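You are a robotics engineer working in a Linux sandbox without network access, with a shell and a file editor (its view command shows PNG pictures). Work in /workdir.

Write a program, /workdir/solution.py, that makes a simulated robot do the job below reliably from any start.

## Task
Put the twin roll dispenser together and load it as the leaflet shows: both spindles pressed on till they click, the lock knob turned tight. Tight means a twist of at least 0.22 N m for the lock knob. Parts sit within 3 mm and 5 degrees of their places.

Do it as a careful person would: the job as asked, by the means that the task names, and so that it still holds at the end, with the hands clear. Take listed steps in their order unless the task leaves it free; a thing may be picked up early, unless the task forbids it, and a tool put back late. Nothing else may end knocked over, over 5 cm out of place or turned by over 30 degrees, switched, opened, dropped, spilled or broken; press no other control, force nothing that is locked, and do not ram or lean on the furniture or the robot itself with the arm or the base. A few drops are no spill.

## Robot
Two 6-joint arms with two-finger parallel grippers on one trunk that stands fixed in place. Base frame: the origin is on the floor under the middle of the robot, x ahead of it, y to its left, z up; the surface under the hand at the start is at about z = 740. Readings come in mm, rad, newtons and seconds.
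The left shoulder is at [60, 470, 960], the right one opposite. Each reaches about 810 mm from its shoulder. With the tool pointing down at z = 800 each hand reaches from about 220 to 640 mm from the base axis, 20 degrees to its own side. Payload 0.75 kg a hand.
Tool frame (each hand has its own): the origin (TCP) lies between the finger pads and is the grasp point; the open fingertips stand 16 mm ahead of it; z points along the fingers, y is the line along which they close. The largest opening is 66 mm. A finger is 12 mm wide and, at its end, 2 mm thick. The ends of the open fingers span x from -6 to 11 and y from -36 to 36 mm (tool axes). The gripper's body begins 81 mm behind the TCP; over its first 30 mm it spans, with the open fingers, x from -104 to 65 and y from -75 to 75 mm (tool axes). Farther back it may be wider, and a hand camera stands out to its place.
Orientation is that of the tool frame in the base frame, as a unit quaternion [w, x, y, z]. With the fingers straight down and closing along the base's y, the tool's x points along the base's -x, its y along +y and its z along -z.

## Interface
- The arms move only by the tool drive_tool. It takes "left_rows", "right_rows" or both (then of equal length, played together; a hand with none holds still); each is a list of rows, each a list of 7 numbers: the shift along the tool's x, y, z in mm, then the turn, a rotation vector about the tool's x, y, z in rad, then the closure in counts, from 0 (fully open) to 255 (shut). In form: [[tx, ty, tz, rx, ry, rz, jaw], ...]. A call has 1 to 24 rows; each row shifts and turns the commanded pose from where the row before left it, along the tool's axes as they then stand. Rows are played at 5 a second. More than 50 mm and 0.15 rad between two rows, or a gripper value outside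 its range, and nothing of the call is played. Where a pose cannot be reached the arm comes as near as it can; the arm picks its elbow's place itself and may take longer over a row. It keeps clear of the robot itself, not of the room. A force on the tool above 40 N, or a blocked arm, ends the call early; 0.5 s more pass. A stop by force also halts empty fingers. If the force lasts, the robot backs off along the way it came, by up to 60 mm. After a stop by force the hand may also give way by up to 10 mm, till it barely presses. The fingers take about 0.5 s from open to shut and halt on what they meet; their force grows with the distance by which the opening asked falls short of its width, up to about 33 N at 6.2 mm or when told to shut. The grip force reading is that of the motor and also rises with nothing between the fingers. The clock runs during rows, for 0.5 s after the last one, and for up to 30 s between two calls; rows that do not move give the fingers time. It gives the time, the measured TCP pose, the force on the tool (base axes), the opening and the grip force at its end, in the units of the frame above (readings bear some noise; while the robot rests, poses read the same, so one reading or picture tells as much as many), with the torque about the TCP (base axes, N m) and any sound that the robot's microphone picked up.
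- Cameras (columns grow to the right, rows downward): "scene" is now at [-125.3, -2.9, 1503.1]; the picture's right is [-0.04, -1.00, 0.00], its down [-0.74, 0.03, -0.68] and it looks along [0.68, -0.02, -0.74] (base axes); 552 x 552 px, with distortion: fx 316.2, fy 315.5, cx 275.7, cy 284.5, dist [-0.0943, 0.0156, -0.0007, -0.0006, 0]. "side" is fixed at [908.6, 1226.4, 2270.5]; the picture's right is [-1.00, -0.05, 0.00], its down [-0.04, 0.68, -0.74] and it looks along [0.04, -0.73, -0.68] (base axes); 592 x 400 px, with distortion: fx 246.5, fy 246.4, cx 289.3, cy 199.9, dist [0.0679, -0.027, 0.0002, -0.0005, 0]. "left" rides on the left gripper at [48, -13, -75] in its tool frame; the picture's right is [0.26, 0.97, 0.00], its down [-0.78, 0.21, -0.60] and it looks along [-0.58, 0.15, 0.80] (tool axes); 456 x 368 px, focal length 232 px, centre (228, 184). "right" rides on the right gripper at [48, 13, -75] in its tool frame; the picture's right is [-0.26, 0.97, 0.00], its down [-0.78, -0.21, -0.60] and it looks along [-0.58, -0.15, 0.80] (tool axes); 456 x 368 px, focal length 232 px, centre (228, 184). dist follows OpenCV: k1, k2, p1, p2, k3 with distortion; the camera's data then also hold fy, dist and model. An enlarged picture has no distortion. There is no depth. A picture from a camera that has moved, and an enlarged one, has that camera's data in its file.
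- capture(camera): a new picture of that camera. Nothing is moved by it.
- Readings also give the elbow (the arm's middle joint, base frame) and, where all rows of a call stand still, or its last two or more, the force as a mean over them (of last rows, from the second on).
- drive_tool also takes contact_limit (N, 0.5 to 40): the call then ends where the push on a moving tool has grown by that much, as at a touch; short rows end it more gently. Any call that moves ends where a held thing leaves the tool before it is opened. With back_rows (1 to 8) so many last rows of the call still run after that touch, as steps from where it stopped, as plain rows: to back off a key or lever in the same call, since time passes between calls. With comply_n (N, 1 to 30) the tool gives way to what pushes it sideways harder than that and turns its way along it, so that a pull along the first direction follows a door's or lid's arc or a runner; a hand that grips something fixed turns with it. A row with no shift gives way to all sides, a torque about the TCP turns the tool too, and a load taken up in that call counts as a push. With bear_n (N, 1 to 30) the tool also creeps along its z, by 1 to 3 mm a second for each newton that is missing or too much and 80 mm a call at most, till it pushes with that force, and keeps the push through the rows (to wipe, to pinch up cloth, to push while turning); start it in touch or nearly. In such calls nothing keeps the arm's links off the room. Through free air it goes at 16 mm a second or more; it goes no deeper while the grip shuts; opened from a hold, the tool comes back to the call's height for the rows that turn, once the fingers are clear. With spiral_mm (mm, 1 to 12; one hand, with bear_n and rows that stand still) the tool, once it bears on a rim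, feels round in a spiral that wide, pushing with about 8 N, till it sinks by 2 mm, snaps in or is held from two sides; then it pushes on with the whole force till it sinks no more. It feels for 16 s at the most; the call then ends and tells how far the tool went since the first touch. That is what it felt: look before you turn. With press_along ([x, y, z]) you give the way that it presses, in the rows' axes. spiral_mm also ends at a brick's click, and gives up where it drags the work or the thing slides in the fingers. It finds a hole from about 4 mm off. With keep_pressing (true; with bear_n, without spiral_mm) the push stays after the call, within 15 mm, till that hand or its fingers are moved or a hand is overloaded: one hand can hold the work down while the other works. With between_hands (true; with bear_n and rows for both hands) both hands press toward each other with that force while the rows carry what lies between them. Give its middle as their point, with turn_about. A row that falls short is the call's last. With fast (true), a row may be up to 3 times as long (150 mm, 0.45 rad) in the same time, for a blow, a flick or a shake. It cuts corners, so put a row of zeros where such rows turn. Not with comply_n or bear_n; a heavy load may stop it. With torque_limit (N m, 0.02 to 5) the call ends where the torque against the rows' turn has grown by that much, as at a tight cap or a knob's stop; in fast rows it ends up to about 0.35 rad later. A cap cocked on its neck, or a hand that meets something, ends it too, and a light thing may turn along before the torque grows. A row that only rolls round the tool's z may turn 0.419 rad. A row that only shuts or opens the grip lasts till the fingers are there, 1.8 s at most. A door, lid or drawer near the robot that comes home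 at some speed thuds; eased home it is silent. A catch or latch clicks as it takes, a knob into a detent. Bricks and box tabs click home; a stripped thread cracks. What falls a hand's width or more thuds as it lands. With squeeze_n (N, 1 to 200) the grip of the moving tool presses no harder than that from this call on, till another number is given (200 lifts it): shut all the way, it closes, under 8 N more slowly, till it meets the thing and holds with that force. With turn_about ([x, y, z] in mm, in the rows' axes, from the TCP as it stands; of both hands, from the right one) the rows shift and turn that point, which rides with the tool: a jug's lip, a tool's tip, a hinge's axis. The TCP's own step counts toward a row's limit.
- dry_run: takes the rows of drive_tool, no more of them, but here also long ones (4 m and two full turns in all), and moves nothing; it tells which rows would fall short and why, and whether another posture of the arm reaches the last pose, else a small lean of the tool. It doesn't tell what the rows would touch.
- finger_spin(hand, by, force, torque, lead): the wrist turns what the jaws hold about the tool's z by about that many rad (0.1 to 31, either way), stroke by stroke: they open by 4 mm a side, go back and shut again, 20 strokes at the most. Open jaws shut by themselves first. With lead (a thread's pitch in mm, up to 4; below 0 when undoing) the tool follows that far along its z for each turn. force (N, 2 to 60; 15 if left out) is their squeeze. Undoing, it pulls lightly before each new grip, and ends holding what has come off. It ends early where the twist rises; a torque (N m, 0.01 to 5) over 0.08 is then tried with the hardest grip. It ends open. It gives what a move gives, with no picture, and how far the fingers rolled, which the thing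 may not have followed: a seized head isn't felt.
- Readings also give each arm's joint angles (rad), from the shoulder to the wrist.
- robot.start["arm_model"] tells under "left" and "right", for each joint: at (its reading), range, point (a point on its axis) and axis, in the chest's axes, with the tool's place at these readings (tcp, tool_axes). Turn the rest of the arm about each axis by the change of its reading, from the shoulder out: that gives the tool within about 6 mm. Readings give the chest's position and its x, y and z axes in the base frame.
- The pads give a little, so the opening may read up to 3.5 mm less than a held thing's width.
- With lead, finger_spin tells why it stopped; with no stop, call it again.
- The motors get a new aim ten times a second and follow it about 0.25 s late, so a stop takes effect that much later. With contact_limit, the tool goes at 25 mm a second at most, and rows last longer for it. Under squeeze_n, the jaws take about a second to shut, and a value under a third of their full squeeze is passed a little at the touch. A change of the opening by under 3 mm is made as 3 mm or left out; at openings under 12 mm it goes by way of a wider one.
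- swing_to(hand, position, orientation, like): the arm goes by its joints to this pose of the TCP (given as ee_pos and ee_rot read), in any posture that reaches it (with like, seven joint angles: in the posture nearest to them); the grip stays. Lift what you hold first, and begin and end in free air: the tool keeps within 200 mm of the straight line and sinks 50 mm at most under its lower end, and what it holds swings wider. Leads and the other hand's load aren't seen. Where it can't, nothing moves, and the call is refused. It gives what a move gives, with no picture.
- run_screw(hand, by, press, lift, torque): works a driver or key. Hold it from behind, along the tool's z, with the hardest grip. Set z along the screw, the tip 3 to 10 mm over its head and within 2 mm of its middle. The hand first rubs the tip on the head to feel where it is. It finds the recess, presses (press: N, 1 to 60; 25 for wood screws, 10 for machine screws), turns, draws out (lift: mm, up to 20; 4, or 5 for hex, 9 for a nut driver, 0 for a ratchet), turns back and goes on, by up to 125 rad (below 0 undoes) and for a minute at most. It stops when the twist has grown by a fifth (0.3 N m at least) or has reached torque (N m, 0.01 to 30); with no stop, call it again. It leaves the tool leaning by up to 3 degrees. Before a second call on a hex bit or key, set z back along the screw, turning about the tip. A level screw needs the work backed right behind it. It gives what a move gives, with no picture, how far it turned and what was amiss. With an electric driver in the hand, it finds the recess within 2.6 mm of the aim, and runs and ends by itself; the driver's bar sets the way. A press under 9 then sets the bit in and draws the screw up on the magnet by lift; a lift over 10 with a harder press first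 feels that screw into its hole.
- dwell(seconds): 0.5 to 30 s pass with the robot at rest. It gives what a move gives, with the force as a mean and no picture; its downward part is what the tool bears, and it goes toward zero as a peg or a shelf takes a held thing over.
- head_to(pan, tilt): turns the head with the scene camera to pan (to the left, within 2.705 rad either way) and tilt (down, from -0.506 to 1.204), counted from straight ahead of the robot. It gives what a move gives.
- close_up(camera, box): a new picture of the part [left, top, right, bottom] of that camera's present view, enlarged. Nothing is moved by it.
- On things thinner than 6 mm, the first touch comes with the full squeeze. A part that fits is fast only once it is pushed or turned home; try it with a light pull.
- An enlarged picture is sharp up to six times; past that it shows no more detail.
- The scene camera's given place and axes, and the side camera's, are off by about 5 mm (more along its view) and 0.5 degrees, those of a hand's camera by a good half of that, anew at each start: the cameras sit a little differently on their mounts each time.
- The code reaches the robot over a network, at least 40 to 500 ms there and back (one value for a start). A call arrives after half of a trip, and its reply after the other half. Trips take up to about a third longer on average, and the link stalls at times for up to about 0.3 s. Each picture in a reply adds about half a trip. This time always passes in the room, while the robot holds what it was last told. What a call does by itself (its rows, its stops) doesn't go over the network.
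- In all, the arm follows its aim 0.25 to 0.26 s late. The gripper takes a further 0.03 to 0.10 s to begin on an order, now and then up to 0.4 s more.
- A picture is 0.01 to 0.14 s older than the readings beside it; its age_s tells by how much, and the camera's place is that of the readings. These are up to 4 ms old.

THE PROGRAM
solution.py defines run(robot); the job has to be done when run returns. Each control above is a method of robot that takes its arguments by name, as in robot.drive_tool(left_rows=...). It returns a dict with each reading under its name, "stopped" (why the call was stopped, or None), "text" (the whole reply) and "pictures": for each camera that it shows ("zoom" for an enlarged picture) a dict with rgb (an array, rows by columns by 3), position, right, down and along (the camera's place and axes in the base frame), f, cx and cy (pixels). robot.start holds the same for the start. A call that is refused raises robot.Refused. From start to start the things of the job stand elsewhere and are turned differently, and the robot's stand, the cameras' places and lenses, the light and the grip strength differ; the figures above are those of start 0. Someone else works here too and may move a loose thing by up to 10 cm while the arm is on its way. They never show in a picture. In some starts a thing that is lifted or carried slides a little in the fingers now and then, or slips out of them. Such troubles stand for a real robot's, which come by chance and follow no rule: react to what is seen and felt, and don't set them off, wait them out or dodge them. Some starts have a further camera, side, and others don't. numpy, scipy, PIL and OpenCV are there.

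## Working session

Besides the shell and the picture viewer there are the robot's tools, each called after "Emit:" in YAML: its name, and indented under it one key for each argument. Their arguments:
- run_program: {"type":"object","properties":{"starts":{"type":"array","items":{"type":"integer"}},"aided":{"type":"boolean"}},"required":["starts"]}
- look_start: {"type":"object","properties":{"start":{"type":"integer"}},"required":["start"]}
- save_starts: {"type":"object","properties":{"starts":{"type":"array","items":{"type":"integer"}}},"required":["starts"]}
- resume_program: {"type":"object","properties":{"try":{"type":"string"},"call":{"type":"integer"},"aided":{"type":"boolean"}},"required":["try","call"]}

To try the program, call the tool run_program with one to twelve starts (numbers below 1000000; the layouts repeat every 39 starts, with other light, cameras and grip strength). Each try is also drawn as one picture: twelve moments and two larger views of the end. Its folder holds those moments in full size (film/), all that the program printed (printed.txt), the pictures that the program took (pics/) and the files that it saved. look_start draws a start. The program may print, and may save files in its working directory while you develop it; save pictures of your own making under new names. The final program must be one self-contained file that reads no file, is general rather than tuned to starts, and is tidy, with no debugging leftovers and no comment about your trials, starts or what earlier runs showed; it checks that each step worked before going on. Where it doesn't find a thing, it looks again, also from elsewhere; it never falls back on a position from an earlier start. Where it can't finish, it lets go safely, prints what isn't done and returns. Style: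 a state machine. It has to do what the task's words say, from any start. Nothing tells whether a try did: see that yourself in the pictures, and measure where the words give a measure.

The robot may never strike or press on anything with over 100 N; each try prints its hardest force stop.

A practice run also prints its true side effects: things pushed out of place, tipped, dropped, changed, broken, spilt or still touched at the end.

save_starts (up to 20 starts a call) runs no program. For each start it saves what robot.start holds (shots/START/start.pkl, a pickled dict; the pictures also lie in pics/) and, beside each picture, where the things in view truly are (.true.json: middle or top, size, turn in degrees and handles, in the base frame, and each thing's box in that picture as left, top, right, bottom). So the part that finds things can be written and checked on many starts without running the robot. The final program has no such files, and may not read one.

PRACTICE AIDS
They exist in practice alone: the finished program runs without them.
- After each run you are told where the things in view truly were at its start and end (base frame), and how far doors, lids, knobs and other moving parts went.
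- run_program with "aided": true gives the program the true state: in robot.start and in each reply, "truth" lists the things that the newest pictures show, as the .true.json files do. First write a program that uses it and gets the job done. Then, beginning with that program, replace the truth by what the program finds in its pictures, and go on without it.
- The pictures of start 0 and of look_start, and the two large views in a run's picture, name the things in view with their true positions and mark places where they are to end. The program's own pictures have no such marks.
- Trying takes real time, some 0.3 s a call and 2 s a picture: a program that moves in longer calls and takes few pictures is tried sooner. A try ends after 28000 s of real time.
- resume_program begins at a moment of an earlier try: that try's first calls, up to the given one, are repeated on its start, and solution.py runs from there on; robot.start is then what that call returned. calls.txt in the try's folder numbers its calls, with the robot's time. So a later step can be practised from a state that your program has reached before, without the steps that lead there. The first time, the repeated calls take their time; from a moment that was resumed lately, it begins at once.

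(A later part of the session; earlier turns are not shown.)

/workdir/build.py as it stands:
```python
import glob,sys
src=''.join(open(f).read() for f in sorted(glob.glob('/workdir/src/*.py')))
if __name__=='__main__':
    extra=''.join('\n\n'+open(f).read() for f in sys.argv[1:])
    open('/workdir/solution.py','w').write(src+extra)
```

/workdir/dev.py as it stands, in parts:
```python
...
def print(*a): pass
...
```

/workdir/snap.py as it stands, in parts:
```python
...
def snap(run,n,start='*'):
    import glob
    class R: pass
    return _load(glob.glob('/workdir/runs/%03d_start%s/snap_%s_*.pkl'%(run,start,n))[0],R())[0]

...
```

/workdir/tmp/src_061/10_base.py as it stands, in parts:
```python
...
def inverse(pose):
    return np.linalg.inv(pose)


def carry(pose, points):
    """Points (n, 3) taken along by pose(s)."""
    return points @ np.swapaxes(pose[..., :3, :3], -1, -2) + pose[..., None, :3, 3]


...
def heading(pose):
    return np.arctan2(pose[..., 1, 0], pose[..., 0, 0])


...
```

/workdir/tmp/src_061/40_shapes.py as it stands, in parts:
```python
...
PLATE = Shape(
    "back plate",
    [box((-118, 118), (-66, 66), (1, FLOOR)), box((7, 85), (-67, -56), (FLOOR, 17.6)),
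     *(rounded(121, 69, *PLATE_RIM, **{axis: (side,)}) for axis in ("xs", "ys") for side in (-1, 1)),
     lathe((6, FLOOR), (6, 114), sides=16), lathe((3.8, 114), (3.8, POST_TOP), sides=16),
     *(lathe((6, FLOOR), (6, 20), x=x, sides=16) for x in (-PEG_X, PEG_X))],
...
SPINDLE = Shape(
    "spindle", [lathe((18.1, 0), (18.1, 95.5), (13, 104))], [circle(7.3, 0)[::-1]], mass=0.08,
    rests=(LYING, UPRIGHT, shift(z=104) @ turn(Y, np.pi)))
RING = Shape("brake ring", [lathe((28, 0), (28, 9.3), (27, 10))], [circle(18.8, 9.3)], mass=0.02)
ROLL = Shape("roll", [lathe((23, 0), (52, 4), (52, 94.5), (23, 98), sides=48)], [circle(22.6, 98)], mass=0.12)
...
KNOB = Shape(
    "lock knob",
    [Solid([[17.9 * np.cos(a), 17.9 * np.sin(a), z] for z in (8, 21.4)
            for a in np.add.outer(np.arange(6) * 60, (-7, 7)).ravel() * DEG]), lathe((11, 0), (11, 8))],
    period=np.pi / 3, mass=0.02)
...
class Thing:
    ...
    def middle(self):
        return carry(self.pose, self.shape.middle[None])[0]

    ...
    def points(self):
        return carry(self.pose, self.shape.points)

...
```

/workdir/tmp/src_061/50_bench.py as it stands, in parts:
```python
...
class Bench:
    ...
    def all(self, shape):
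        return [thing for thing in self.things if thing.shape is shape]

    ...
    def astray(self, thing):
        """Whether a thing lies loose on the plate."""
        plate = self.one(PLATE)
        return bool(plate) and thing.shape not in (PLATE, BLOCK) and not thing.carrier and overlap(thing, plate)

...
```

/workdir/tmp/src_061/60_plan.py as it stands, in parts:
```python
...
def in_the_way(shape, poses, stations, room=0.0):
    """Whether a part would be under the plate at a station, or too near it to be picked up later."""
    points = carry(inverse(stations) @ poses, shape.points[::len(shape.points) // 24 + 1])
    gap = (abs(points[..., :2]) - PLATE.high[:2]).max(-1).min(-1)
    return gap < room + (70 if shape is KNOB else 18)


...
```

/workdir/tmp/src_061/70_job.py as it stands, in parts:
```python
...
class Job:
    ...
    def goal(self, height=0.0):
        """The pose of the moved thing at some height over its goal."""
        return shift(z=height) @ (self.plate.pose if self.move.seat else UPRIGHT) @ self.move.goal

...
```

```bash
cd /workdir && cat src/30_hand* src/50_bench*
```

```text
# -------------------------------------------------------------------- hands

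class Trouble(Exception):
    """A move did not go as planned; the job takes stock before it goes on."""


def joint_loads(side, q, load):
    """Torques (N m) that the arm's weight and a load (kg) put on the joints."""
    links = link_poses(side, q)
    masses = ((1, 0.8, (42, 0, 210)), (2, 0.6, (0, 0, 150)), (4, 0.9, (0, 0, 90)), (5, load, (0, 0, HAND)))
    torques = np.zeros(np.shape(q))
    for joint, axis in ((1, Y), (2, Y), (3, Z), (4, Y)):
        link = links[joint]
        direction = link[..., :3, axis] * (SIDES[side] if axis == Z else 1)
        for carrier, mass, centre in masses:
            if carrier >= joint:
                arm = carry(links[carrier], np.array([centre]))[..., 0, :] - link[..., :3, 3]
                torques[..., joint] -= 0.00981 * mass * np.cross(direction, arm)[..., 2]
    return torques


def between(start, end, steps):
    """Poses along the straight way from one pose to another, without the first."""
    spin = as_step(inverse(start) @ end)[3:]
    return np.array([make_pose(start[:3, :3] @ cv2.Rodrigues(spin * t)[0],
                               start[:3, 3] + t * (end[:3, 3] - start[:3, 3]))
                     for t in np.arange(1, steps + 1) / steps])


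class Hand:
    """One arm with its gripper, steered to true poses in spite of its soft joints.

    A joint rests short of its command by a sag that grows with its torque and by
    a band of friction on the side that it came from. The commands lead by both,
    and what is left over is learnt from move to move.
    """

    SAG = np.array([0, 2.8, 2.6, 3.0, 3.0, 0]) / 1000
    BAND = np.array([1.0, 3.0, 2.0, 1.2, 1.5, 1.5]) / 1000
    BAND_PER_TORQUE = np.array([0, 1.25, 1.2, 0, 0, 0]) / 1000
    OPENING = 66.0
    ROLL_RANGE = 2.7

    def __init__(self, rig, side):
        self.rig, self.side = rig, side
        self.read(rig.robot.start)
        self.command = self.read_pose
        self.ways, self.extra_sag, self.extra_band = np.zeros((3, 6))
        self.jaw, self.load = 0, 0.0

    def read(self, reply):
        w, x, y, z = reply[self.side + "_ee_rot"]
        self.read_pose = make_pose(Rotation.from_quat([x, y, z, w]).as_matrix(), reply[self.side + "_ee_pos"])
        self.q = joints_for(self.side, self.read_pose)
        if np.isnan(self.q).any():
            self.q = np.delete(reply[self.side + "_joint angles"], 2)
        self.width = reply[self.side + "_grip_width"]
        self.forces = np.array(reply.get(self.side + "_mean force", reply[self.side + "_ft_force"]))
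        self.twist = reply[self.side + "_wrist_torque"][2]

    @property
    def pose(self):
        return self.rig.calibration.tool(self.side, self.q)

    @property
    def rolled(self):
        """How far the wrist is turned about the tool's z axis."""
        return SIDES[self.side] * self.q[5]

    def bodies(self, camera):
        """What of this arm may hide things from a camera."""
        bodies = [(self.pose @ pose, solid) for pose, solid in gripper_bodies(self.width)]
        if camera == self.side:
            return bodies[:2]
        return bodies + [(link, ARM_LINK) for link in link_poses(self.side, self.q)[1:3]]

    def wrists(self, poses):
        """Where the wrist is for some tool poses, from the shoulder."""
        return (inverse(self.rig.calibration.mount[self.side]) @ poses @ shift(z=-HAND))[..., :3, 3] - shoulder(self.side)

    def joints(self, poses, stretch=602.0):
        """Joint readings for true poses, as near as the arm comes.

        It draws in to keep the wrist within a stretch of the shoulder; at the wrist's limit the tool leans.
        """
        wrist = self.wrists(poses)
        spare = np.sqrt(np.maximum(stretch ** 2 - wrist[..., 2] ** 2, 0)) - length(wrist[..., :2])
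        inward = np.minimum(spare, 0)[..., None] * unit(wrist[..., :2])
        q = self.rig.calibration.joints(self.side, shift(inward[..., 0], inward[..., 1]) @ poses)
        q[..., 4] = np.minimum(q[..., 4], JOINT_HIGH[4] + 0.07)
        return q

    def commands(self, path, push=0.0):
        """Commanded poses that take the joints along a path, with some downward push (N) to spare."""
        ways = []
        for step in np.diff(np.vstack([self.q, path]), axis=0):
            self.ways = np.where(abs(step) > 1e-3, np.sign(step), self.ways)
            ways.append(self.ways)
        torques = joint_loads(self.side, path, self.load - push / 9.81)
        band = self.BAND + self.BAND_PER_TORQUE * abs(torques) + self.extra_band
        return tool_pose(self.side, path - self.SAG * torques + self.extra_sag + np.array(ways) * band)

    def learn(self, target):
        miss = np.clip(target - self.q, -0.012, 0.012)
        self.extra_sag = np.clip(self.extra_sag + 0.6 * miss, -0.03, 0.03)
        self.extra_band = np.clip(self.extra_band + 0.08 * miss * self.ways, -self.BAND, 2 * self.BAND)

    def drive(self, rows, **options):
        """Play rows of six numbers at the present jaw; gives the last reply."""
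        rows = [[*map(float, row), self.jaw] for row in rows]
        for first in range(0, len(rows), 24):
            reply = self.rig.act("drive_tool", **{self.side + "_rows": rows[first:first + 24]}, **options)
            if reply["stopped"]:
                self.command = self.read_pose
                break
        return reply

    def follow(self, poses, push=None, restarts=3):
        """Take the tool through true poses: with a push where it may touch, else through free air.

        With a straight elbow the joints' friction reads as a large force. So there it goes slowly,
        and where that stops it all the same and no force is left at rest, it starts again.
        """
        path = self.joints(poses)
        rows = []
        for command, elbow in zip(self.commands(path, push or 0.0), path[:, 2]):
            step = as_step(inverse(self.command) @ command)
            pace = np.interp(elbow, (0.7, 1.4), (0.15, 1)) if push is None else 1
            parts = int(max(length(step[:3]) / 48, length(step[3:]) / 0.145) / pace) + 1
            for pose in between(self.command, command, parts):
                rows.append(as_step(inverse(self.command) @ pose))
                self.command = pose
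        reply = self.drive(rows + [np.zeros(6)] * 2)
        if push is None:
            if "passed its limit" in str(reply["stopped"]) and self.q[2] < 1.1 and length(self.forces) < 18 and restarts:
                reached = length(path - self.q).argmin()
                return self.follow(poses[min(reached + 1, len(poses) - 1):], None, restarts - 1)
            if reply["stopped"]:
                raise Trouble(f"the {self.side} hand was stopped: {reply['stopped']}")
            if length(self.pose[:3, 3] - poses[-1, :3, 3]) > 30:
                self.command = self.read_pose
                raise Trouble(f"the {self.side} hand did not get to its aim")
            self.learn(path[-1])
        return reply

    def go(self, pose, pace=20.0, push=None):
        """Move straight to a true pose, by pace mm a row at most."""
        step = as_step(inverse(self.pose) @ pose)
        steps = int(max(length(step[:3]) / pace, length(step[3:]) / 0.1)) + 2
        return self.follow(between(self.pose, pose, steps), push)

    def settle(self, pose, tolerance=0.6, point=(0, 0, 0)):
        """Go to a pose and correct until a point of the tool is within the tolerance."""
        point = np.array([point], float)
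        for _ in range(5):
            miss = (carry(pose, point) - carry(self.pose, point))[0]
            if length(as_step(inverse(self.pose) @ pose)[3:]) > 0.008:
                self.go(pose)
            elif length(miss * [1, 1, 0.4]) > tolerance:
                self.go(shift(*miss) @ self.pose)
            else:
                break

    def bear_down(self, force):
        """Push down on what is held until the force shows."""
        rest = shift(z=-2) @ self.pose
        for push in range(force, force + 30, 6):
            if self.forces[2] < force:
                self.go(rest, push=push)

    def roll(self, angle, pace, **options):
        """Turn the wrist alone, by pace rad a row at most."""
        rows = int(abs(angle) / pace) + 1
        self.command = self.command @ turn(Z, angle)
        return self.drive([[0, 0, 0, 0, 0, angle / rows]] * rows + [np.zeros(6)] * 2, **options)

    def swing(self, q):
        """Go by the joints to a posture."""
        self.command = self.commands(np.array([q]))[0]
        x, y, z, w = Rotation.from_matrix(self.command[:3, :3]).as_quat()
        reply = self.rig.act("swing_to", hand=self.side, position=self.command[:3, 3].tolist(),
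                             orientation=[w, x, y, z], like=np.insert(q, 2, 0).tolist())
        if reply["stopped"]:
            self.command = self.read_pose
            raise Trouble(f"the {self.side} arm was stopped: {reply['stopped']}")

    def counts(self, width):
        return int(round(255 * (1 - width / self.OPENING)))

    def open(self, width, **options):
        self.jaw = self.counts(width)
        return self.drive([np.zeros(6)] * 2, **options)


class Rig:
    """The robot with its calibration: both hands and the cameras."""

    def __init__(self, robot):
        self.robot, self.calibration, self.clicked = robot, Calibration(), False
        self.hands = {side: Hand(self, side) for side in SIDES}
        self.lenses = {camera: dict(robot.start["pictures"][camera]) for camera in ("scene", *SIDES)}
        self.gains = {camera: white_balance(View(camera, picture, picture_pose(picture)))
                      for camera, picture in self.lenses.items()}
        self.mounts = {side: inverse(hand.read_pose) @ picture_pose(self.lenses[side])
                       for side, hand in self.hands.items()}

    def call(self, control, **arguments):
        try:
            reply = getattr(self.robot, control)(**arguments)
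        except self.robot.Refused as refusal:
            raise Trouble(f"{control} was refused: {refusal}") from None
        self.clicked |= bool(re.search(r"heard: .*snap", reply["text"]))
        return reply

    def act(self, control, **arguments):
        reply = self.call(control, **arguments)
        for hand in self.hands.values():
            hand.read(reply)
        return reply

    def camera_pose(self, camera, picture=None):
        """True pose of a camera, now or when it took a picture."""
        if camera == "scene":
            return self.calibration.camera_pose(camera, picture_pose(picture or self.lenses[camera]))
        hand = self.hands[camera]
        given = picture_pose(picture) if picture else hand.read_pose @ self.mounts[camera]
        return self.calibration.camera_pose(camera, given, hand.q)

    def picture(self, camera, points=None):
        """A hand camera's whole picture, or any camera's enlarged one around some points."""
        if points is None:
            return self.balanced(camera, self.call("capture", camera=camera)["pictures"][camera])
        lens = self.lenses[camera]
        size = np.array(lens["rgb"].shape[1::-1])
        local = carry(inverse(self.camera_pose(camera)), np.asarray(points, float))
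        local[:, 2] = np.maximum(local[:, 2], 0.58 * length(local[:, :2]))
        matrix = np.array([[lens["f"], 0, lens["cx"]], [0, lens.get("fy", lens["f"]), lens["cy"]], [0, 0, 1]])
        pixels = cv2.projectPoints(local, np.zeros(3), np.zeros(3), matrix,
                                   np.array(lens.get("dist", np.zeros(5))))[0][:, 0]
        low, high = np.clip(pixels.min(0), 0, size), np.clip(pixels.max(0), 0, size)
        if (high - low).min() < 1:
            return None
        extent = size * np.clip(((high - low) / size).max(), 0.17, 1)
        corner = np.clip((low + high - extent) / 2, 0, size - extent)
        box = np.round(np.r_[corner, corner + extent]).astype(int).tolist()
        return self.balanced(camera, self.call("close_up", camera=camera, box=box)["pictures"]["zoom"])

    def balanced(self, camera, picture):
        return {**picture, "rgb": np.uint8(np.rint(picture["rgb"][..., :3] * self.gains[camera]))}

    def view(self, camera, points=None):
        picture = self.picture(camera, points)
        return picture and View(camera, picture, self.camera_pose(camera, picture))


# -------------------------------------------------------------------- bench

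IN_BLOCK = [(inverse(SHUTTER.rests[0]), BLOCK.solids[0])]
IN_SLOT = np.array([6, 0.7, 0, 0.02, 0.003, 0.01])
PARTS = (COVER, ROLL, ROLL, SHUTTER, PLATE, SPINDLE, SPINDLE, RING, RING, KNOB)
CELL = 3.0


def disc(radius):
    return cv2.getStructuringElement(cv2.MORPH_ELLIPSE, (2 * int(radius) + 1,) * 2)


class Relief:
    """Heights over the bench, widened by a margin."""

    SHAPE = tuple(int(size / CELL) for size in BenchMap.SHAPE)

    def __init__(self, ground, bodies, margin):
        heights = ground
        for pose, solid in bodies:
            points = carry(pose, solid.points)
            layer = np.zeros_like(heights)
            hull = cv2.convexHull(np.int32(16 * self.cells(points)[:, ::-1]))
            heights = np.maximum(heights, cv2.fillConvexPoly(layer, hull, float(points[:, 2].max()), shift=4))
        self.heights, self.margin = cv2.dilate(heights, disc(margin / CELL)), margin

    @staticmethod
    def cells(points):
        return (points[..., :2] - BenchMap.ORIGIN) / CELL

    @classmethod
    def places(cls):
        return np.moveaxis(np.indices(cls.SHAPE), 0, -1) * CELL + BenchMap.ORIGIN

    @classmethod
    def lookup(cls, grid, points):
        cells = np.clip(np.rint(cls.cells(points)).astype(int), 0, np.subtract(cls.SHAPE, 1))
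        return grid[cells[..., 0], cells[..., 1]]

    def depth(self, poses, points):
        """For each pose, how deep the deepest of the points that it carries lies under the relief."""
        depths = [np.zeros(0)]
        for first in range(0, len(poses), 200):
            carried = carry(poses[first:first + 200], points)
            depths.append((self.lookup(self.heights, carried) - carried[..., 2]).max(-1))
        return np.concatenate(depths)


# The robot's own platform, and the same with the gap that the robot keeps to it.
PLATFORM = np.float32(840 * (Relief.places()[..., 0] < 176))
KEEP_OUT = Relief(np.float32(850 * (Relief.places()[..., 0] < 190)), [], 0)


class Bench:
    """What stands where: the parts, the block, and the heights of all else."""

    def __init__(self):
        self.things, self.dropped = [], set()
        self.ground = np.full(Relief.SHAPE, TABLE, np.float32)
        self.top = np.zeros(Relief.SHAPE, bool)
        self.bare = np.zeros(Relief.SHAPE, bool)

    def all(self, shape):
        return [thing for thing in self.things if thing.shape is shape]

    def one(self, shape):
        return next(iter(self.all(shape)), None)

    def loose(self, shape):
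        return [thing for thing in self.all(shape) if not isinstance(thing.carrier, Thing)]

    def astray(self, thing):
        """Whether a thing lies loose on the plate."""
        plate = self.one(PLATE)
        return bool(plate) and thing.shape not in (PLATE, BLOCK) and not thing.carrier and overlap(thing, plate)

    def others(self, thing):
        """Everything but a thing and what rides on it."""
        return [other for other in self.things if thing not in (other, other.carrier)]

    def with_riders(self, thing):
        return bodies_of(other for other in self.things if thing in (other, other.carrier))

    def mass(self, thing):
        return sum(other.shape.mass for other in self.things if thing in (other, other.carrier))

    def drop(self, thing):
        """Take a thing to have fallen off its carrier onto the bench below."""
        self.dropped.add(thing.shape)
        thing.put_on(None)
        rest = thing.shape.rests[0]
        thing.pose = shift(*thing.pose[:2, 3], TABLE) @ turn(Z, heading(thing.pose @ inverse(rest))) @ rest

    def relief(self, margin, *without):
        standing = [thing for thing in self.things if not isinstance(thing.carrier, Hand)
                    and thing not in without and thing.carrier not in without]
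        return Relief(np.maximum(self.ground, PLATFORM), bodies_of(standing), margin)

    def missing(self):
        shapes = list(PARTS)
        for thing in self.things:
            if thing.shape in shapes:
                shapes.remove(thing.shape)
        return shapes

    def outline_top(self, view):
        """Find the bench's near and side edges in the map, around the large patches that have just the wood's tone."""
        x, y = np.moveaxis(Relief.places(), -1, 0)
        rgb = sample(view, cv2.blur(view.rgb, (5, 5)), np.dstack([x, y, np.full(x.shape, TABLE)]))
        wood = (abs(tones(rgb) - np.median(tones(rgb)[looks_wooden(rgb)], 0)) < (0.07, 0.105, 0.7)).all(2) & (x < 700)
        _, patches = cv2.connectedComponents(cv2.morphologyEx(np.uint8(wood), cv2.MORPH_OPEN, disc(1)))
        wood = (patches > 0) & (np.bincount(patches.ravel())[patches] * CELL ** 2 > 70000)
        along, across = x[wood.sum(1) * CELL > 500], y[:, wood.sum(0) * CELL > 90]
        if not along.size:
            raise Trouble("the bench does not show")
        self.top = (x > along.min() + 3) & (y > across.min() + 10) & (y < across.max() - 10)

    def region(self, view):
        """Pixels of a view in which parts may show."""
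        rays = view.rays(np.moveaxis(np.indices(view.size[::-1]), 0, -1)[..., ::-1])
        spots = hit_level(view.eye, rays, TABLE + 15)
        return Relief.lookup(self.top, spots + (15, 0, 0)) & (rays[..., 2] < -0.3) & (spots[..., 0] < 830)

    def map_the_rest(self, view):
        """Note where the bench is bare, and how high anything unknown may be.

        What is hidden counts as bare if no part is missing and nothing unknown stands near it.
        """
        wood = sum(view.colours[key] for key in ("wood", "shade", BLOCK)) > 0.4
        known = cv2.dilate(silhouette(view, view.arms + bodies_of(self.things)), disc(6)) > 0
        strange = cv2.morphologyEx(np.uint8(~wood & ~known & view.rgb.any(2)), cv2.MORPH_OPEN, disc(7))
        maybe = cv2.morphologyEx(np.uint8(strange | known), cv2.MORPH_CLOSE, disc(12))
        places = np.dstack([Relief.places(), np.full(Relief.SHAPE, TABLE)])
        standing = (sample(view, strange, places) > 0) & self.top
        hidden = sample(view, np.uint8(known), places) > 0
        if not self.missing():
            hidden &= cv2.dilate(np.uint8(standing), disc(100 / CELL)) > 0
        self.bare = ~standing & self.top & (self.bare | ~hidden)
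        for thing in self.things:
            if not isinstance(thing.carrier, Hand):
                self.bare |= Relief(np.zeros_like(self.ground), thing.bodies, 9).heights > 0
        ground = np.full(Relief.SHAPE, TABLE, np.float32)
        for height in range(20, 320, 20):
            ground[standing] = TABLE + height
            standing &= sample(view, maybe, places + [0, 0, height]) > 0
        self.ground = np.where(hidden & ~self.bare, np.maximum(self.ground, ground), ground)

    def hiding(self, thing):
        return bodies_of(other for other in self.things if other is not thing)

    def mark(self, thing):
        """What shows best where a thing stands: the cover once it is on the plate, else the thing itself."""
        return next((cover for cover in self.all(COVER) if cover.carrier is thing), thing)

    def track(self, thing, views):
        """Refit a standing thing; gives how sure it is to be there, or None if it is hidden."""
        before = thing.pose
        if thing.shape is SHUTTER:
            if not self.astray(thing):
                block = self.one(BLOCK)
                fit(block, views, self.hiding(block), ON_BENCH / 4, reaches=(5, 3, 2))
                middle = block.pose @ SHUTTER.rests[0]
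                thing.pose = middle @ shift((inverse(middle) @ before)[0, 3])
            score = judge(thing, views, self.hiding(thing), IN_SLOT, frame=thing.pose)
        elif self.astray(thing):
            score = judge(thing, views, self.hiding(thing), ASTRAY / 2)
        else:
            mark = self.mark(thing)
            seen = Thing(mark.shape, mark.pose)
            score = judge(seen, views, self.hiding(mark))
            if score and mark.shape is PLATE:
                # The plate's near edge allows a second, poorer fit a little beyond the true one.
                nearer = Thing(PLATE, shift(-2.5) @ seen.pose)
                if (other := judge(nearer, views, self.hiding(mark), reaches=(2, 1.5)) or 0) > score + 0.02:
                    score, seen = other, nearer
            thing.pose = seen.pose @ inverse(mark.pose) @ before
        if score is None or score < SURE:
            thing.pose = before
        return score

    def reorient(self, thing, views):
        """Turn a thing by half if the views suit that better; gives by how much they favour the way it then has."""
        ways = [Thing(thing.shape, thing.pose), half_turn(thing)]
        scores = [judge(way, views, self.hiding(thing)) or 0 for way in ways]
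        if scores[1] > max(scores[0], SURE) + 0.02:
            thing.pose = half_turn(thing).pose
        return abs(scores[0] - scores[1]) * (max(scores) > SURE)

    def find_over(self, part, views, highest):
        """A part as it shows on the plate, where it is taken to be or caught up to some height above; else None."""
        fits = []
        for height, tilt in itertools.product(np.arange(0, highest, 9), (0, -10, 10) if part.shape is SHUTTER else (0,)):
            seen = Thing(part.shape, shift(z=height) @ part.pose @ turn(Y, tilt * DEG))
            score = judge(seen, views, self.hiding(part), ON_PEG * (1, 1, 1, 1 + 3 * (part.shape is SHUTTER), 1, 1), frame=seen.pose)
            fits.append(((score or 0) - 0.1 * bool(height or tilt), seen))
        score, seen = max(fits, key=lambda entry: entry[0])
        return seen if score > 0.35 else None

    def update(self, view):
        """Bring all that is known up to date with a map of the bench."""
        for thing in [thing for thing in self.things if not thing.carrier and thing.shape is not BLOCK]:
            score = self.track(thing, [view])
            if score is not None and score < SURE:
                if thing.shape is PLATE:
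                    self.find_plate_again(view)
                else:
                    self.things.remove(thing)
            elif thing.shape is SPINDLE and thing.mishaps:
                self.reorient(thing, [view])
        self.search(view)
        self.map_the_rest(view)

    def find_plate_again(self, view):
        """Find the plate with all that is on it after it was shifted."""
        plate = self.one(PLATE)
        riders = [thing for thing in self.things if thing.carrier is plate]
        mark = self.mark(plate)
        companions = [(inverse(mark.pose) @ pose, solid) for pose, solid in bodies_of(riders) if mark is plate]
        found = find(view, mark.shape, self.others(plate), self.region(view), companions)
        if not found:
            raise Trouble("the back plate does not show")
        if riders and abs(wrap(heading(found.pose) - heading(mark.pose))) > np.pi / 2:
            found = half_turn(found)
        plate.pose = found.pose @ inverse(mark.pose) @ plate.pose

    def search(self, view):
        """Look in a view for the parts that are missing."""
        region = self.region(view)
        for shape in self.missing():
            thing = find(view, shape, self.things, region, IN_BLOCK if shape is SHUTTER else (),
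                         self.one(PLATE) if shape in self.dropped - {SHUTTER} else None)
            if thing and shape is SHUTTER:
                self.things = self.others(self.one(BLOCK)) if self.one(BLOCK) else self.things
                self.things.append(Thing(BLOCK, thing.pose @ IN_BLOCK[0][0]))
                thing.companions = []
            if thing:
                self.things.append(thing)
```

```bash
cd /workdir && python3 brief.py 61 192 | cut -c1-200 | head -60; ls runs | tail -14
```

```text
== 061_start192

58  roll L [585. 525.] 3.0 0->0: <<TROUBLE the roll is no longer where it was>>
73  ring L [570. 540.] 3.0 0->0:
101  ring L [570. 435.] 3.0 0->0:
129  roll L [420. 450.] 4.1 15->15: search
161  plate R [435. 135.] 17.6 54->54: <<TROUBLE the back plate does not show>> <<TROUBLE the back plate does not show>> <<TROUBLE the back plate does not show>> <<TROUBLE the back plate does not show>
060_start147
060_start148
061_start159
061_start160
061_start167
061_start169
061_start175
061_start178
061_start179
061_start184
061_start188
061_start189
061_start192
061_start193
```

```bash
cd /workdir && ls runs/061_start192 | head -80 | tr '\n' ' '; echo; grep -n "" runs/061_start192/printed.txt | sed -n 1,200p | cut -c1-220 | tail -75
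```

```text
calls.log calls.txt film film.png look_062.pkl look_063.pkl look_077.pkl look_078.pkl look_104.pkl look_105.pkl look_133.pkl look_134.pkl look_158.pkl look_164.pkl look_165.pkl map.jpg pics printed.txt snap_0_calibrate.pkl snap_101_approach.pkl snap_101_check.pkl snap_101_choose.pkl snap_105_grip.pkl snap_114_transport.pkl snap_117_lower.pkl snap_120_release.pkl snap_122_survey.pkl snap_129_approach.pkl snap_129_check.pkl snap_129_choose.pkl snap_134_grip.pkl snap_139_transport.pkl snap_141_lower.pkl snap_146_release.pkl snap_148_survey.pkl snap_155_check.pkl snap_155_choose.pkl snap_155_search.pkl snap_161_approach.pkl snap_161_choose.pkl snap_165_grip.pkl snap_170_transport.pkl snap_172_lower.pkl snap_178_release.pkl snap_180_survey.pkl snap_188_recover.pkl snap_190_survey.pkl snap_194_recover.pkl snap_196_survey.pkl snap_200_recover.pkl snap_202_survey.pkl snap_206_recover.pkl snap_208_survey.pkl snap_212_recover.pkl snap_214_survey.pkl snap_218_recover.pkl snap_220_survey.pkl snap_224_recover.pkl snap_226_survey.pkl snap_230_recover.pkl snap_232_survey.pkl snap_236_recover.pkl snap_238_survey.pkl snap_242_recover.pkl snap_244_survey.pkl snap_248_give_up.pkl snap_54_survey.pkl snap_58_approach.pkl snap_58_check.pkl snap_58_choose.pkl snap_63_recover.pkl snap_65_survey.pkl snap_73_approach.pkl snap_73_check.pkl snap_73_choose.pkl snap_78_grip.pkl snap_84_transport.pkl snap_87_lower.pkl snap_92_release.pkl snap_94_survey.pkl 
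1:TROUBLE the back plate does not show
2:TROUBLE the back plate does not show
3:TROUBLE the back plate does not show
4:TROUBLE the back plate does not show
5:end 250 calls 502s sim 562s real seated 0
```

```bash
cd /workdir && sed -n 160,190p runs/061_start192/calls.txt | cut -c1-260; ls runs/061_start192/*.jpg | tr '\n' ' ' | sed 's#runs/061_start192/##g'; cat sh.py
```

```text
160 341.0 s drive_tool
161 341.9 s swing_to
162 348.9 s drive_tool
163 352.2 s drive_tool
164 352.4 s close_up
165 352.9 s close_up
166 354.9 s drive_tool
167 356.9 s drive_tool
168 358.6 s drive_tool
169 360.1 s drive_tool
170 361.4 s drive_tool
171 367.1 s drive_tool
172 370.4 s drive_tool
173 372.3 s drive_tool
174 374.2 s drive_tool
175 375.9 s drive_tool
176 377.7 s drive_tool
177 379.4 s drive_tool
178 381.1 s drive_tool
179 382.7 s drive_tool
180 384.0 s drive_tool
181 389.6 s drive_tool
182 395.1 s drive_tool
183 397.8 s drive_tool
184 398.7 s swing_to
185 399.0 s close_up
186 399.3 s close_up
187 399.6 s close_up
188 400.0 s close_up
189 407.0 s drive_tool
190 408.1 s drive_tool
map.jpg v_104_left.jpg v_105_scene.jpg v_133_left.jpg v_134_scene.jpg v_158_left.jpg v_164_right.jpg v_165_scene.jpg v_62_left.jpg v_63_scene.jpg v_77_left.jpg v_78_scene.jpg import sys,glob; from tools import *
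# sh.py RUN[_START] height cols names...
a=sys.argv[1].split('_'); d=glob.glob('/workdir/runs/%03d_start%s'%(int(a[0]),a[1] if len(a)>1 else '*'))[0]
ims=[im(sorted(glob.glob(d+'/'+n+'*'))[0]) for n in sys.argv[4:]]
H=int(sys.argv[2]); sheet([cv2.resize(i,(i.shape[1]*H//i.shape[0],H),interpolation=cv2.INTER_AREA) for i in ims],int(sys.argv[3]),'/workdir/tmp/a.png')
```

View /workdir/runs/061_start192/film.png

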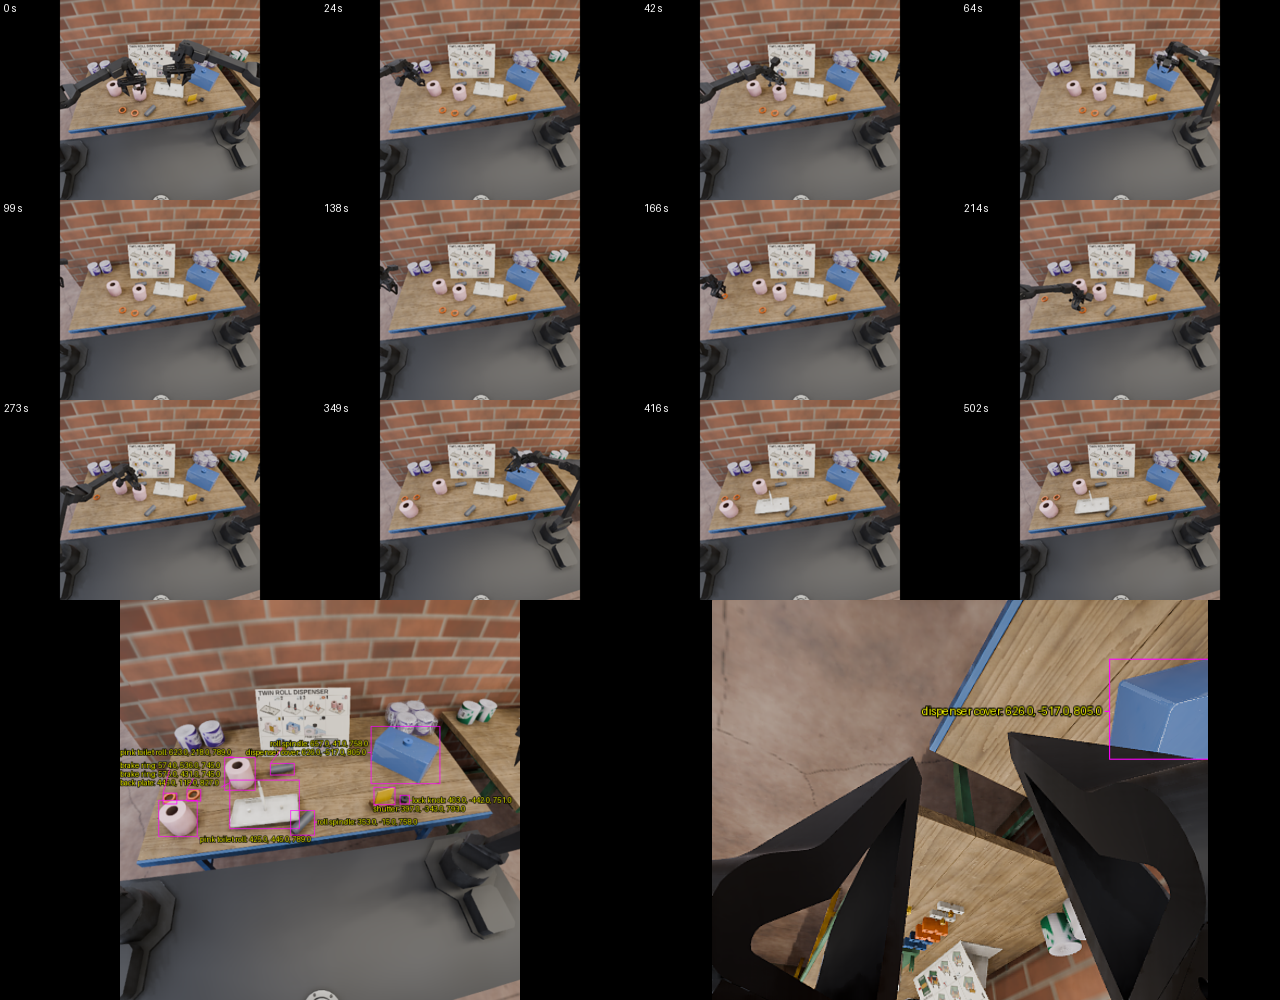

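```bash
cd /workdir && cat snap.py; cat > an46.py <<'E'
from snap import *
import numpy as np
np.set_printoptions(precision=1,suppress=True)
for n in (155,161,165,170,172,178,180):
    try:
        j=snap(61,n,192)
    except Exception as e: print(n,e); continue
    print(n,[(t.shape.name,t.middle.round(),round(np.degrees(heading(t.pose)))) for t in j.bench.things if t.shape.name in('spindle','back plate')], j.move and j.move.goal[:3,3], j.move and np.degrees(heading(j.move.goal)))
E
python3 an46.py; sed -n 1,12p runs/061_start192/trace.txt | cut -c1-250; grep -n "^1[5-8][0-9] " runs/061_start192/trace.txt | cut -c1-250
```

```text
import build,sys,os
_cwd=os.getcwd(); os.chdir('/workdir/tmp')
exec(build.src+open('/workdir/dev.py').read()); os.chdir(_cwd); print=sys_print
def snap(run,n,start='*'):
    import glob
    class R: pass
    return _load(glob.glob('/workdir/runs/%03d_start%s/snap_%s_*.pkl'%(run,start,n))[0],R())[0]

import glob,pickle
SH={s.name:s for s in (PLATE,SPINDLE,RING,ROLL,SHUTTER,BLOCK,COVER,KNOB)}
def looks(run,start='*'): return sorted(glob.glob('/workdir/runs/%03d_start%s/look_*.pkl'%(run,start)))
def look(f):
    d=pickle.load(open(f,'rb')); v=View(d['camera'],dict(rgb=cv2.imdecode(d['png'],1),f=d['f'],cx=d['centre'][0]+.5,cy=d['centre'][1]+.5),d['pose'])
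    d['view']=sort_colours(v,d['tones']); d['T']=[Thing(SH[t[0]],t[1]) for t in d['things']]; d['n']=int(f[-7:-4])
    d['moved']=next((T for T,t in zip(d['T'],d['things']) if t[3]),None)
    d['arms']=[(P@p,s) for q,w,P in d['hands'].values() for p,s in gripper_bodies(w)]+[(l,ARM_LINK) for k,(q,w,P) in d['hands'].items() for l in link_poses(k,q)[1:3]]
    v.arms=d['arms']; d['hide']=lambda t:bodies_of(o for o in d['T'] if o is not t)
    return d
__all__=[k for k in globals() if not k.startswith('__')]
155 [('back plate', array([ 568., -193.,  812.]), 71), ('spindle', array([360.,  -7., 758.]), 135), ('spindle', array([657.,  46., 758.]), -82)] [420. 450. 740.] -90.00000000000001
161 [('back plate', array([ 568., -193.,  812.]), 71), ('spindle', array([360.,  -7., 758.]), 135), ('spindle', array([657.,  46., 758.]), -82)] [420. 450. 740.] -90.00000000000001
165 [('back plate', array([ 568., -192.,  812.]), 71), ('spindle', array([360.,  -7., 758.]), 135), ('spindle', array([657.,  46., 758.]), -82)] [435. 135. 740.] 91.48912482731666
170 [('back plate', array([ 569., -193.,  812.]), 71), ('spindle', array([360.,  -7., 758.]), 135), ('spindle', array([657.,  46., 758.]), -82)] [435. 135. 740.] 91.48912482731666
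172 [('back plate', array([434., 136., 834.]), 92), ('spindle', array([360.,  -7., 758.]), 135), ('spindle', array([657.,  46., 758.]), -82)] [435. 135. 740.] 91.48912482731666
178 [('back plate', array([433., 137., 828.]), 91), ('spindle', array([360.,  -7., 758.]), 135), ('spindle', array([657.,  46., 758.]), -82)] [435. 135. 740.] 91.48912482731666
180 [('back plate', array([435., 135., 812.]), 91), ('spindle', array([360.,  -7., 758.]), 135), ('spindle', array([657.,  46., 758.]), -82)] [435. 135. 740.] 91.48912482731666
0 0s calibrate
    sightings [10, 10]
54 81s survey
58 81s check
58 81s choose
58 81s approach roll left spot [585. 525.] cost 3.0 pitch 0->0 rise 0
   fit roll ['l', 's'] 0.05 [-0.84 -0.81  0.  ] [0. 0. 0.]
TROUBLE the roll is no longer where it was
63 106s recover
65 109s survey
   fit roll ['s'] 0.06 [-1.59 -1.05  0.  ] [ 0.  0. -0.]
73 123s check
64:155 316s check
65:155 316s choose
66:155 316s search
67:161 342s choose
68:161 342s approach back plate right spot [435. 135.] cost 17.6 pitch 54->54 rise 0
70:165 352s grip
72:170 361s transport
73:172 370s lower
80:178 381s release
82:180 384s survey
86:188 399s recover
```

```bash
cd /workdir && python3 sh.py 61_192 500 1 map.jpg
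```

```text
(no output)
```

View /workdir/tmp/a.png

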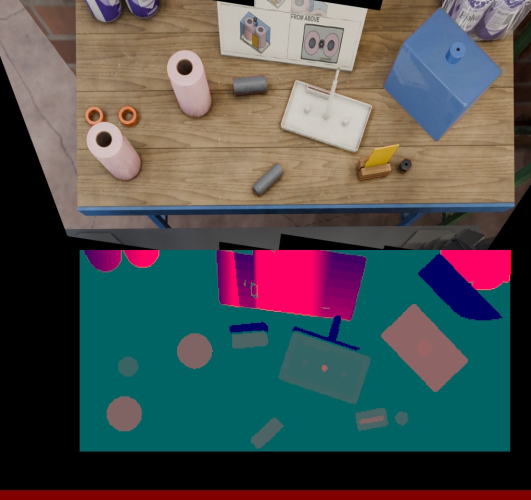

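```bash
cd /workdir && cat > an46.py <<'E'
from snap import *
import numpy as np
np.set_printoptions(precision=1,suppress=True)
j=snap(61,165,192)
print(PLATE.high,PLATE.low if hasattr(PLATE,'low') else '')
for t in j.bench.all(SPINDLE):
    print(t.middle, t.carrier, in_the_way(SPINDLE,t.pose,j.move.goal), j.bench.astray(t))
    for pts in (SPINDLE.points[::len(SPINDLE.points)//24+1],SPINDLE.points):
        p=carry(inverse(j.move.goal)@t.pose,pts); print(len(pts),(abs(p[:,:2])-PLATE.high[:2]).max(-1).min())
for s in (SPINDLE,RING,ROLL,KNOB): print(s.name,len(s.points)); print(s.points[::len(s.points)//24+1].T)
E
python3 an46.py; sed -n 60,90p runs/061_start192/trace.txt | cut -c1-250; cat src/40_shapes*
```

```text
[128.  76. 143.] [-128.  -76.    0.]
[360.4  -6.7 758. ] None False False
22 18.53338256812515
108 17.71919275130348
[657.4  46.4 758. ] None False False
22 123.55731354786982
108 122.46824480687596
spindle 108
[[ 18.1  11.6  -3.1 -15.7 -17.   -6.2   9.   17.8  13.9   0.  -13.9 -17.8  -9.1   6.2  17.   11.3   2.3  -8.4 -13.   -8.4   2.3  11.3]
 [  0.   13.9  17.8   9.1  -6.2 -17.  -15.7  -3.1  11.6  18.1  11.6  -3.1 -15.7 -17.   -6.2   6.5  12.8  10.    0.  -10.  -12.8  -6.5]
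 [  0.    0.    0.    0.    0.    0.    0.    0.   95.5  95.5  95.5  95.5  95.5  95.5  95.5 104.  104.  104.  104.  104.  104.  104. ]]
brake ring 108
[[ 28.   18.   -4.9 -24.2 -26.3  -9.6  14.   27.6  21.4   0.  -21.4 -27.6 -14.    9.6  26.3  23.4   4.7 -17.4 -27.  -17.4   4.7  23.4]
 [  0.   21.4  27.6  14.   -9.6 -26.3 -24.2  -4.9  18.   28.   18.   -4.9 -24.2 -26.3  -9.6  13.5  26.6  20.7   0.  -20.7 -26.6 -13.5]
 [  0.    0.    0.    0.    0.    0.    0.    0.    9.3   9.3   9.3   9.3   9.3   9.3   9.3  10.   10.   10.   10.   10.   10.   10. ]]
roll 192
[[ 23.    8.8 -16.3 -21.2  -0.   21.2  36.8 -19.9 -52.  -19.9  36.8  48.    0.  -48.  -36.8  19.9  23.    8.8 -16.3 -21.2  -0.   21.2]
 [  0.   21.2  16.3  -8.8 -23.   -8.8  36.8  48.    0.  -48.  -36.8  19.9  52.   19.9 -36.8 -48.    0.   21.2  16.3  -8.8 -23.   -8.8]
 [  0.    0.    0.    0.    0.    0.    4.    4.    4.    4.    4.   94.5  94.5  94.5  94.5  94.5  98.   98.   98.   98.   98.   98. ]]
lock knob 96
[[ 17.8 -10.8   7.    7.  -10.8  10.8   5.5  -3.8 -10.3  -9.5  -1.9   7.1  11.    7.1  -1.9  -9.5 -10.3  -3.8   5.5  10.8]
 [ -2.2  14.3 -16.5  16.5 -14.3   1.9   9.5  10.3   3.8  -5.5 -10.8  -8.4   0.    8.4  10.8   5.5  -3.8 -10.3  -9.5  -1.9]
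 [  8.    8.    8.   21.4  21.4   0.    0.    0.    0.    0.    0.    0.    8.    8.    8.    8.    8.    8.    8.    8. ]]
148 308s survey
   fit roll ['s'] 0.85 [ 2.6  -1.62  0.  ] [0. 0. 0.]
   fit shutter ['s'] 0.84 [-2.12 -0.42 -0.03] [ 0.28 -1.67  0.13]
   fit brake ring ['s'] 0.43 [-8.47 -6.75  0.  ] [0. 0. 0.]
155 316s check
155 316s choose
155 316s search
161 342s choose
161 342s approach back plate right spot [435. 135.] cost 17.6 pitch 54->54 rise 0
   fit back plate ['r', 's'] 0.88 [0.02 0.1  0.  ] [ 0.    0.   -0.05]
165 352s grip
    w 6.80
170 361s transport
172 370s lower
    173 p0 to 13 rel [ 1.2  1.3 16.1] [ 0.1 -0.3 -0. ] F [1.63, 1.58, 3.54] w 6.80
    174 p0 to 7 rel [ 3.9  0.7 16.1] [-0.2 -1.  -0.2] F [-0.84, -0.61, 6.34] w 6.80
    175 p5 to 11 rel [ 3.7  0.5 16. ] [-0.2 -0.9 -0.2] F [-2.23, -2.61, 2.8] w 6.80
    176 p10 to 11 rel [ 3.6  1.7 16.2] [-0.1 -0.7  0. ] F [-2.89, -2.59, 7.1] w 6.80
    177 p15 to 11 rel [ 3.4  1.4 16.2] [-0.1 -0.7  0. ] F [-1.91, -1.48, 8.97] w 6.80
    178 p20 to 11 rel [ 3.2  1.5 16.2] [ 0.  -0.7 -0.2] F [-1.4, -0.77, 14.06] w 6.80
178 381s release
    179 p0 to 16 rel [ 4.6  1.1 15.9] [-0.1 -1.3 -0.1] F [5.43, 7.45, 3.13] w 6.80
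180 384s survey
   fit shutter ['s'] 0.83 [-2.13 -0.35 -0.03] [ 0.28 -1.67  0.13]
   fit back plate ['s'] 0.28 [-4.37 -6.54  0.  ] [ 0.   0.  -2.6]
TROUBLE the back plate does not show
188 399s recover
190 408s survey
   fit shutter ['s'] 0.84 [-2.15 -0.37 -0.03] [ 0.27 -1.67  0.11]
   fit back plate ['s'] 0.28 [-4.36 -5.88  0.  ] [ 0.    0.   -2.59]
TROUBLE the back plate does not show


# ------------------------------------------------------------------- shapes

class Solid:
    """A convex body, given by its corners."""

    def __init__(self, points):
        hull = ConvexHull(points)
        self.points = hull.points[hull.vertices]
        self.faces = np.unique(hull.equations.round(3), axis=0)
        self.middle = self.points.mean(0)
        self.radius = length(self.points - self.middle).max()

    def entry(self, eye, rays):
        """How far each unit ray from the eye goes before it enters; inf if it misses or starts inside."""
        entry = np.full(len(rays), np.inf)
        near = length(np.cross(rays, self.middle - eye)) < self.radius
        if near.any() and (self.faces @ np.r_[eye, 1]).max() > 0:
            rate = rays[near] @ self.faces[:, :3].T + 1e-9
            crossing = -(self.faces @ np.r_[eye, 1]) / rate
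            enter = np.where(rate < 0, crossing, 0).max(1)
            entry[near] = np.where(enter < np.where(rate > 0, crossing, np.inf).min(1), enter, np.inf)
        return entry


def circle(radius, z, x=0.0, y=0.0, sides=36):
    angle = np.arange(sides) * 2 * np.pi / sides
    return np.c_[x + radius * np.cos(angle), y + radius * np.sin(angle), np.full(sides, z)]


def box(xs, ys, zs):
    return Solid(list(itertools.product(xs, ys, zs)))


def lathe(*profile, x=0.0, sides=36):
    """A round body through the (radius, z) points of a profile."""
    return Solid(np.vstack([circle(radius, z, x, sides=sides) for radius, z in profile]))


def rounded(half_x, half_y, *profile, xs=(-1, 1), ys=(-1, 1)):
    """A body over some corners of a rectangle, rounded off by the (radius, z) points of a profile."""
    return Solid(np.vstack([circle(radius, z, i * half_x, j * half_y, 16)
                            for i in xs for j in ys for radius, z in profile]))


def rectangle(xs, ys, z):
    return np.array([[xs[i], ys[j], z] for i, j in ((0, 0), (1, 0), (1, 1), (0, 1))], float)


def along_loop(loop, spacing):
    """Points spaced along a closed polygon, and its direction at each."""
    sides = np.roll(loop, -1, 0) - loop
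    ends = np.cumsum(length(sides))
    count = int(ends[-1] / spacing) + 4
    places = (np.arange(count) + 0.5) * ends[-1] / count
    side = np.searchsorted(ends, places)
    direction = unit(sides)[side]
    return loop[side] + sides[side] - direction * (ends[side] - places)[:, None], direction


UPRIGHT = np.eye(4)


@dataclass(eq=False)
class Shape:
    """A kind of thing, with its origin in the middle of its underside.

    holes are the mouths of dark openings, counterclockwise as seen from outside;
    period is the turn about z after which it looks the same (0 if it is round);
    rests are the ways in which it can stand or lie on the bench.
    """
    name: str
    solids: list
    holes: list = field(default_factory=list)
    period: float = 0.0
    mass: float = 0.03
    rests: tuple = (UPRIGHT,)

    def __post_init__(self):
        self.points = np.vstack([solid.points for solid in self.solids])
        self.low, self.high = self.points.min(0), self.points.max(0)
        self.middle = (self.low + self.high) / 2


PEG_X, FLOOR, POST_TOP = 64.0, 4.0, 143.0
SLOT = np.array([46.0, -61.5, FLOOR])
LYING = shift(-52, 0, 18) @ turn(Y, np.pi / 2)
PLATE_RIM = ((5.2, 0), (7, 3), (7, 13.7))
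COVER_WALL = ((7, 0), (7, 113), (5, 115))

PLATE = Shape(
    "back plate",
    [box((-118, 118), (-66, 66), (1, FLOOR)), box((7, 85), (-67, -56), (FLOOR, 17.6)),
     *(rounded(121, 69, *PLATE_RIM, **{axis: (side,)}) for axis in ("xs", "ys") for side in (-1, 1)),
     lathe((6, FLOOR), (6, 114), sides=16), lathe((3.8, 114), (3.8, POST_TOP), sides=16),
     *(lathe((6, FLOOR), (6, 20), x=x, sides=16) for x in (-PEG_X, PEG_X))],
    [rectangle((10, 82), (-63.8, -59.0), 17.6)], period=2 * np.pi, mass=0.27)
SPINDLE = Shape(
    "spindle", [lathe((18.1, 0), (18.1, 95.5), (13, 104))], [circle(7.3, 0)[::-1]], mass=0.08,
    rests=(LYING, UPRIGHT, shift(z=104) @ turn(Y, np.pi)))
RING = Shape("brake ring", [lathe((28, 0), (28, 9.3), (27, 10))], [circle(18.8, 9.3)], mass=0.02)
ROLL = Shape("roll", [lathe((23, 0), (52, 4), (52, 94.5), (23, 98), sides=48)], [circle(22.6, 98)], mass=0.12)
SHUTTER = Shape("shutter", [box((-35.5, 35.5), (-2, 2), (0, 90))], period=np.pi, rests=(shift(z=8),))
BLOCK = Shape("slotted block", [box((-45, 45), (-25, 25), (0, 28))], period=np.pi)
COVER = Shape(
    "cover",
    [rounded(117, 65, (7, 97), *COVER_WALL[1:]), rounded(117, 65, *COVER_WALL, ys=(1,)),
     *(rounded(117, 65, *COVER_WALL, xs=(side,)) for side in (-1, 1)),
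     *(box((side * 82, side * 117), (-72, -69), (0, 97)) for side in (-1, 1)), lathe((21, 115), (21, 131))],
    [circle(4.5, 131)], period=2 * np.pi, mass=0.25)
KNOB = Shape(
    "lock knob",
    [Solid([[17.9 * np.cos(a), 17.9 * np.sin(a), z] for z in (8, 21.4)
            for a in np.add.outer(np.arange(6) * 60, (-7, 7)).ravel() * DEG]), lathe((11, 0), (11, 8))],
    period=np.pi / 3, mass=0.02)

# A finger as it stands when shut, by its x range and thickness at some z; then the gripper's body.
FINGER = Solid([[x, y, z] for z, xs, thickness in ((16, (-2, 10), 2), (-29, (-10, 23), 21), (-81, (-22, 34), 21))
                for x in xs for y in (0, thickness)])
GRIPPER = (box((-25, 35), (-75, 75), (-110, -81)), box((-35, 35), (-32, 32), (-235, -105)),
           box((-112, -62), (-24, 24), (-150, -95)), box((-62, -35), (-24, 24), (-150, -115)),
           box((42, 68), (-26, 26), (-96, -68)))
ARM_LINK = box((-35, 35), (-35, 35), (-30, 330))


def gripper_bodies(width):
    """Poses in the tool frame and solids of a gripper that is open by this width."""
    fingers = [(np.diag([1, side, 1, 1]) @ shift(y=width / 2), FINGER) for side in (-1, 1)]
    return fingers + [(UPRIGHT, solid) for solid in GRIPPER]


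def skin(bodies, spacing):
    """Points spread over the outsides of some bodies."""
    points = []
    for pose, solid in bodies:
        low, high = solid.points.min(0), solid.points.max(0)
        counts = np.ceil((high - low) / spacing).astype(int) + 1
        grid = np.stack(np.meshgrid(*map(np.linspace, low, high, counts)), -1).reshape(-1, 3)
        depth = (grid @ solid.faces[:, :3].T + solid.faces[:, 3]).max(1)
        points.append(carry(pose, np.vstack([solid.points, grid[(depth < 0.5) & (depth > -0.7 * spacing)]])))
    return np.vstack(points)


class Thing:
    """A shape at a pose. With a carrier (a hand or the plate) it rides along with that.

    companions are bodies, in the thing's own frame, that always go with it and hide parts of it.
    """

    def __init__(self, shape, pose, companions=()):
        self.shape, self.local, self.carrier, self.companions = shape, pose, None, list(companions)
        self.mishaps, self.oriented = 0, shape is not COVER

    @property
    def pose(self):
        return self.local if self.carrier is None else self.carrier.pose @ self.local

    @pose.setter
    def pose(self, pose):
        self.local = pose if self.carrier is None else inverse(self.carrier.pose) @ pose

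    def put_on(self, carrier):
        pose, self.carrier = self.pose, carrier
        self.pose = pose

    @property
    def middle(self):
        return carry(self.pose, self.shape.middle[None])[0]

    @property
    def points(self):
        return carry(self.pose, self.shape.points)

    @property
    def bodies(self):
        pose = self.pose
        return [(pose, solid) for solid in self.shape.solids]


def bodies_of(things):
    return [body for thing in things for body in thing.bodies]
```

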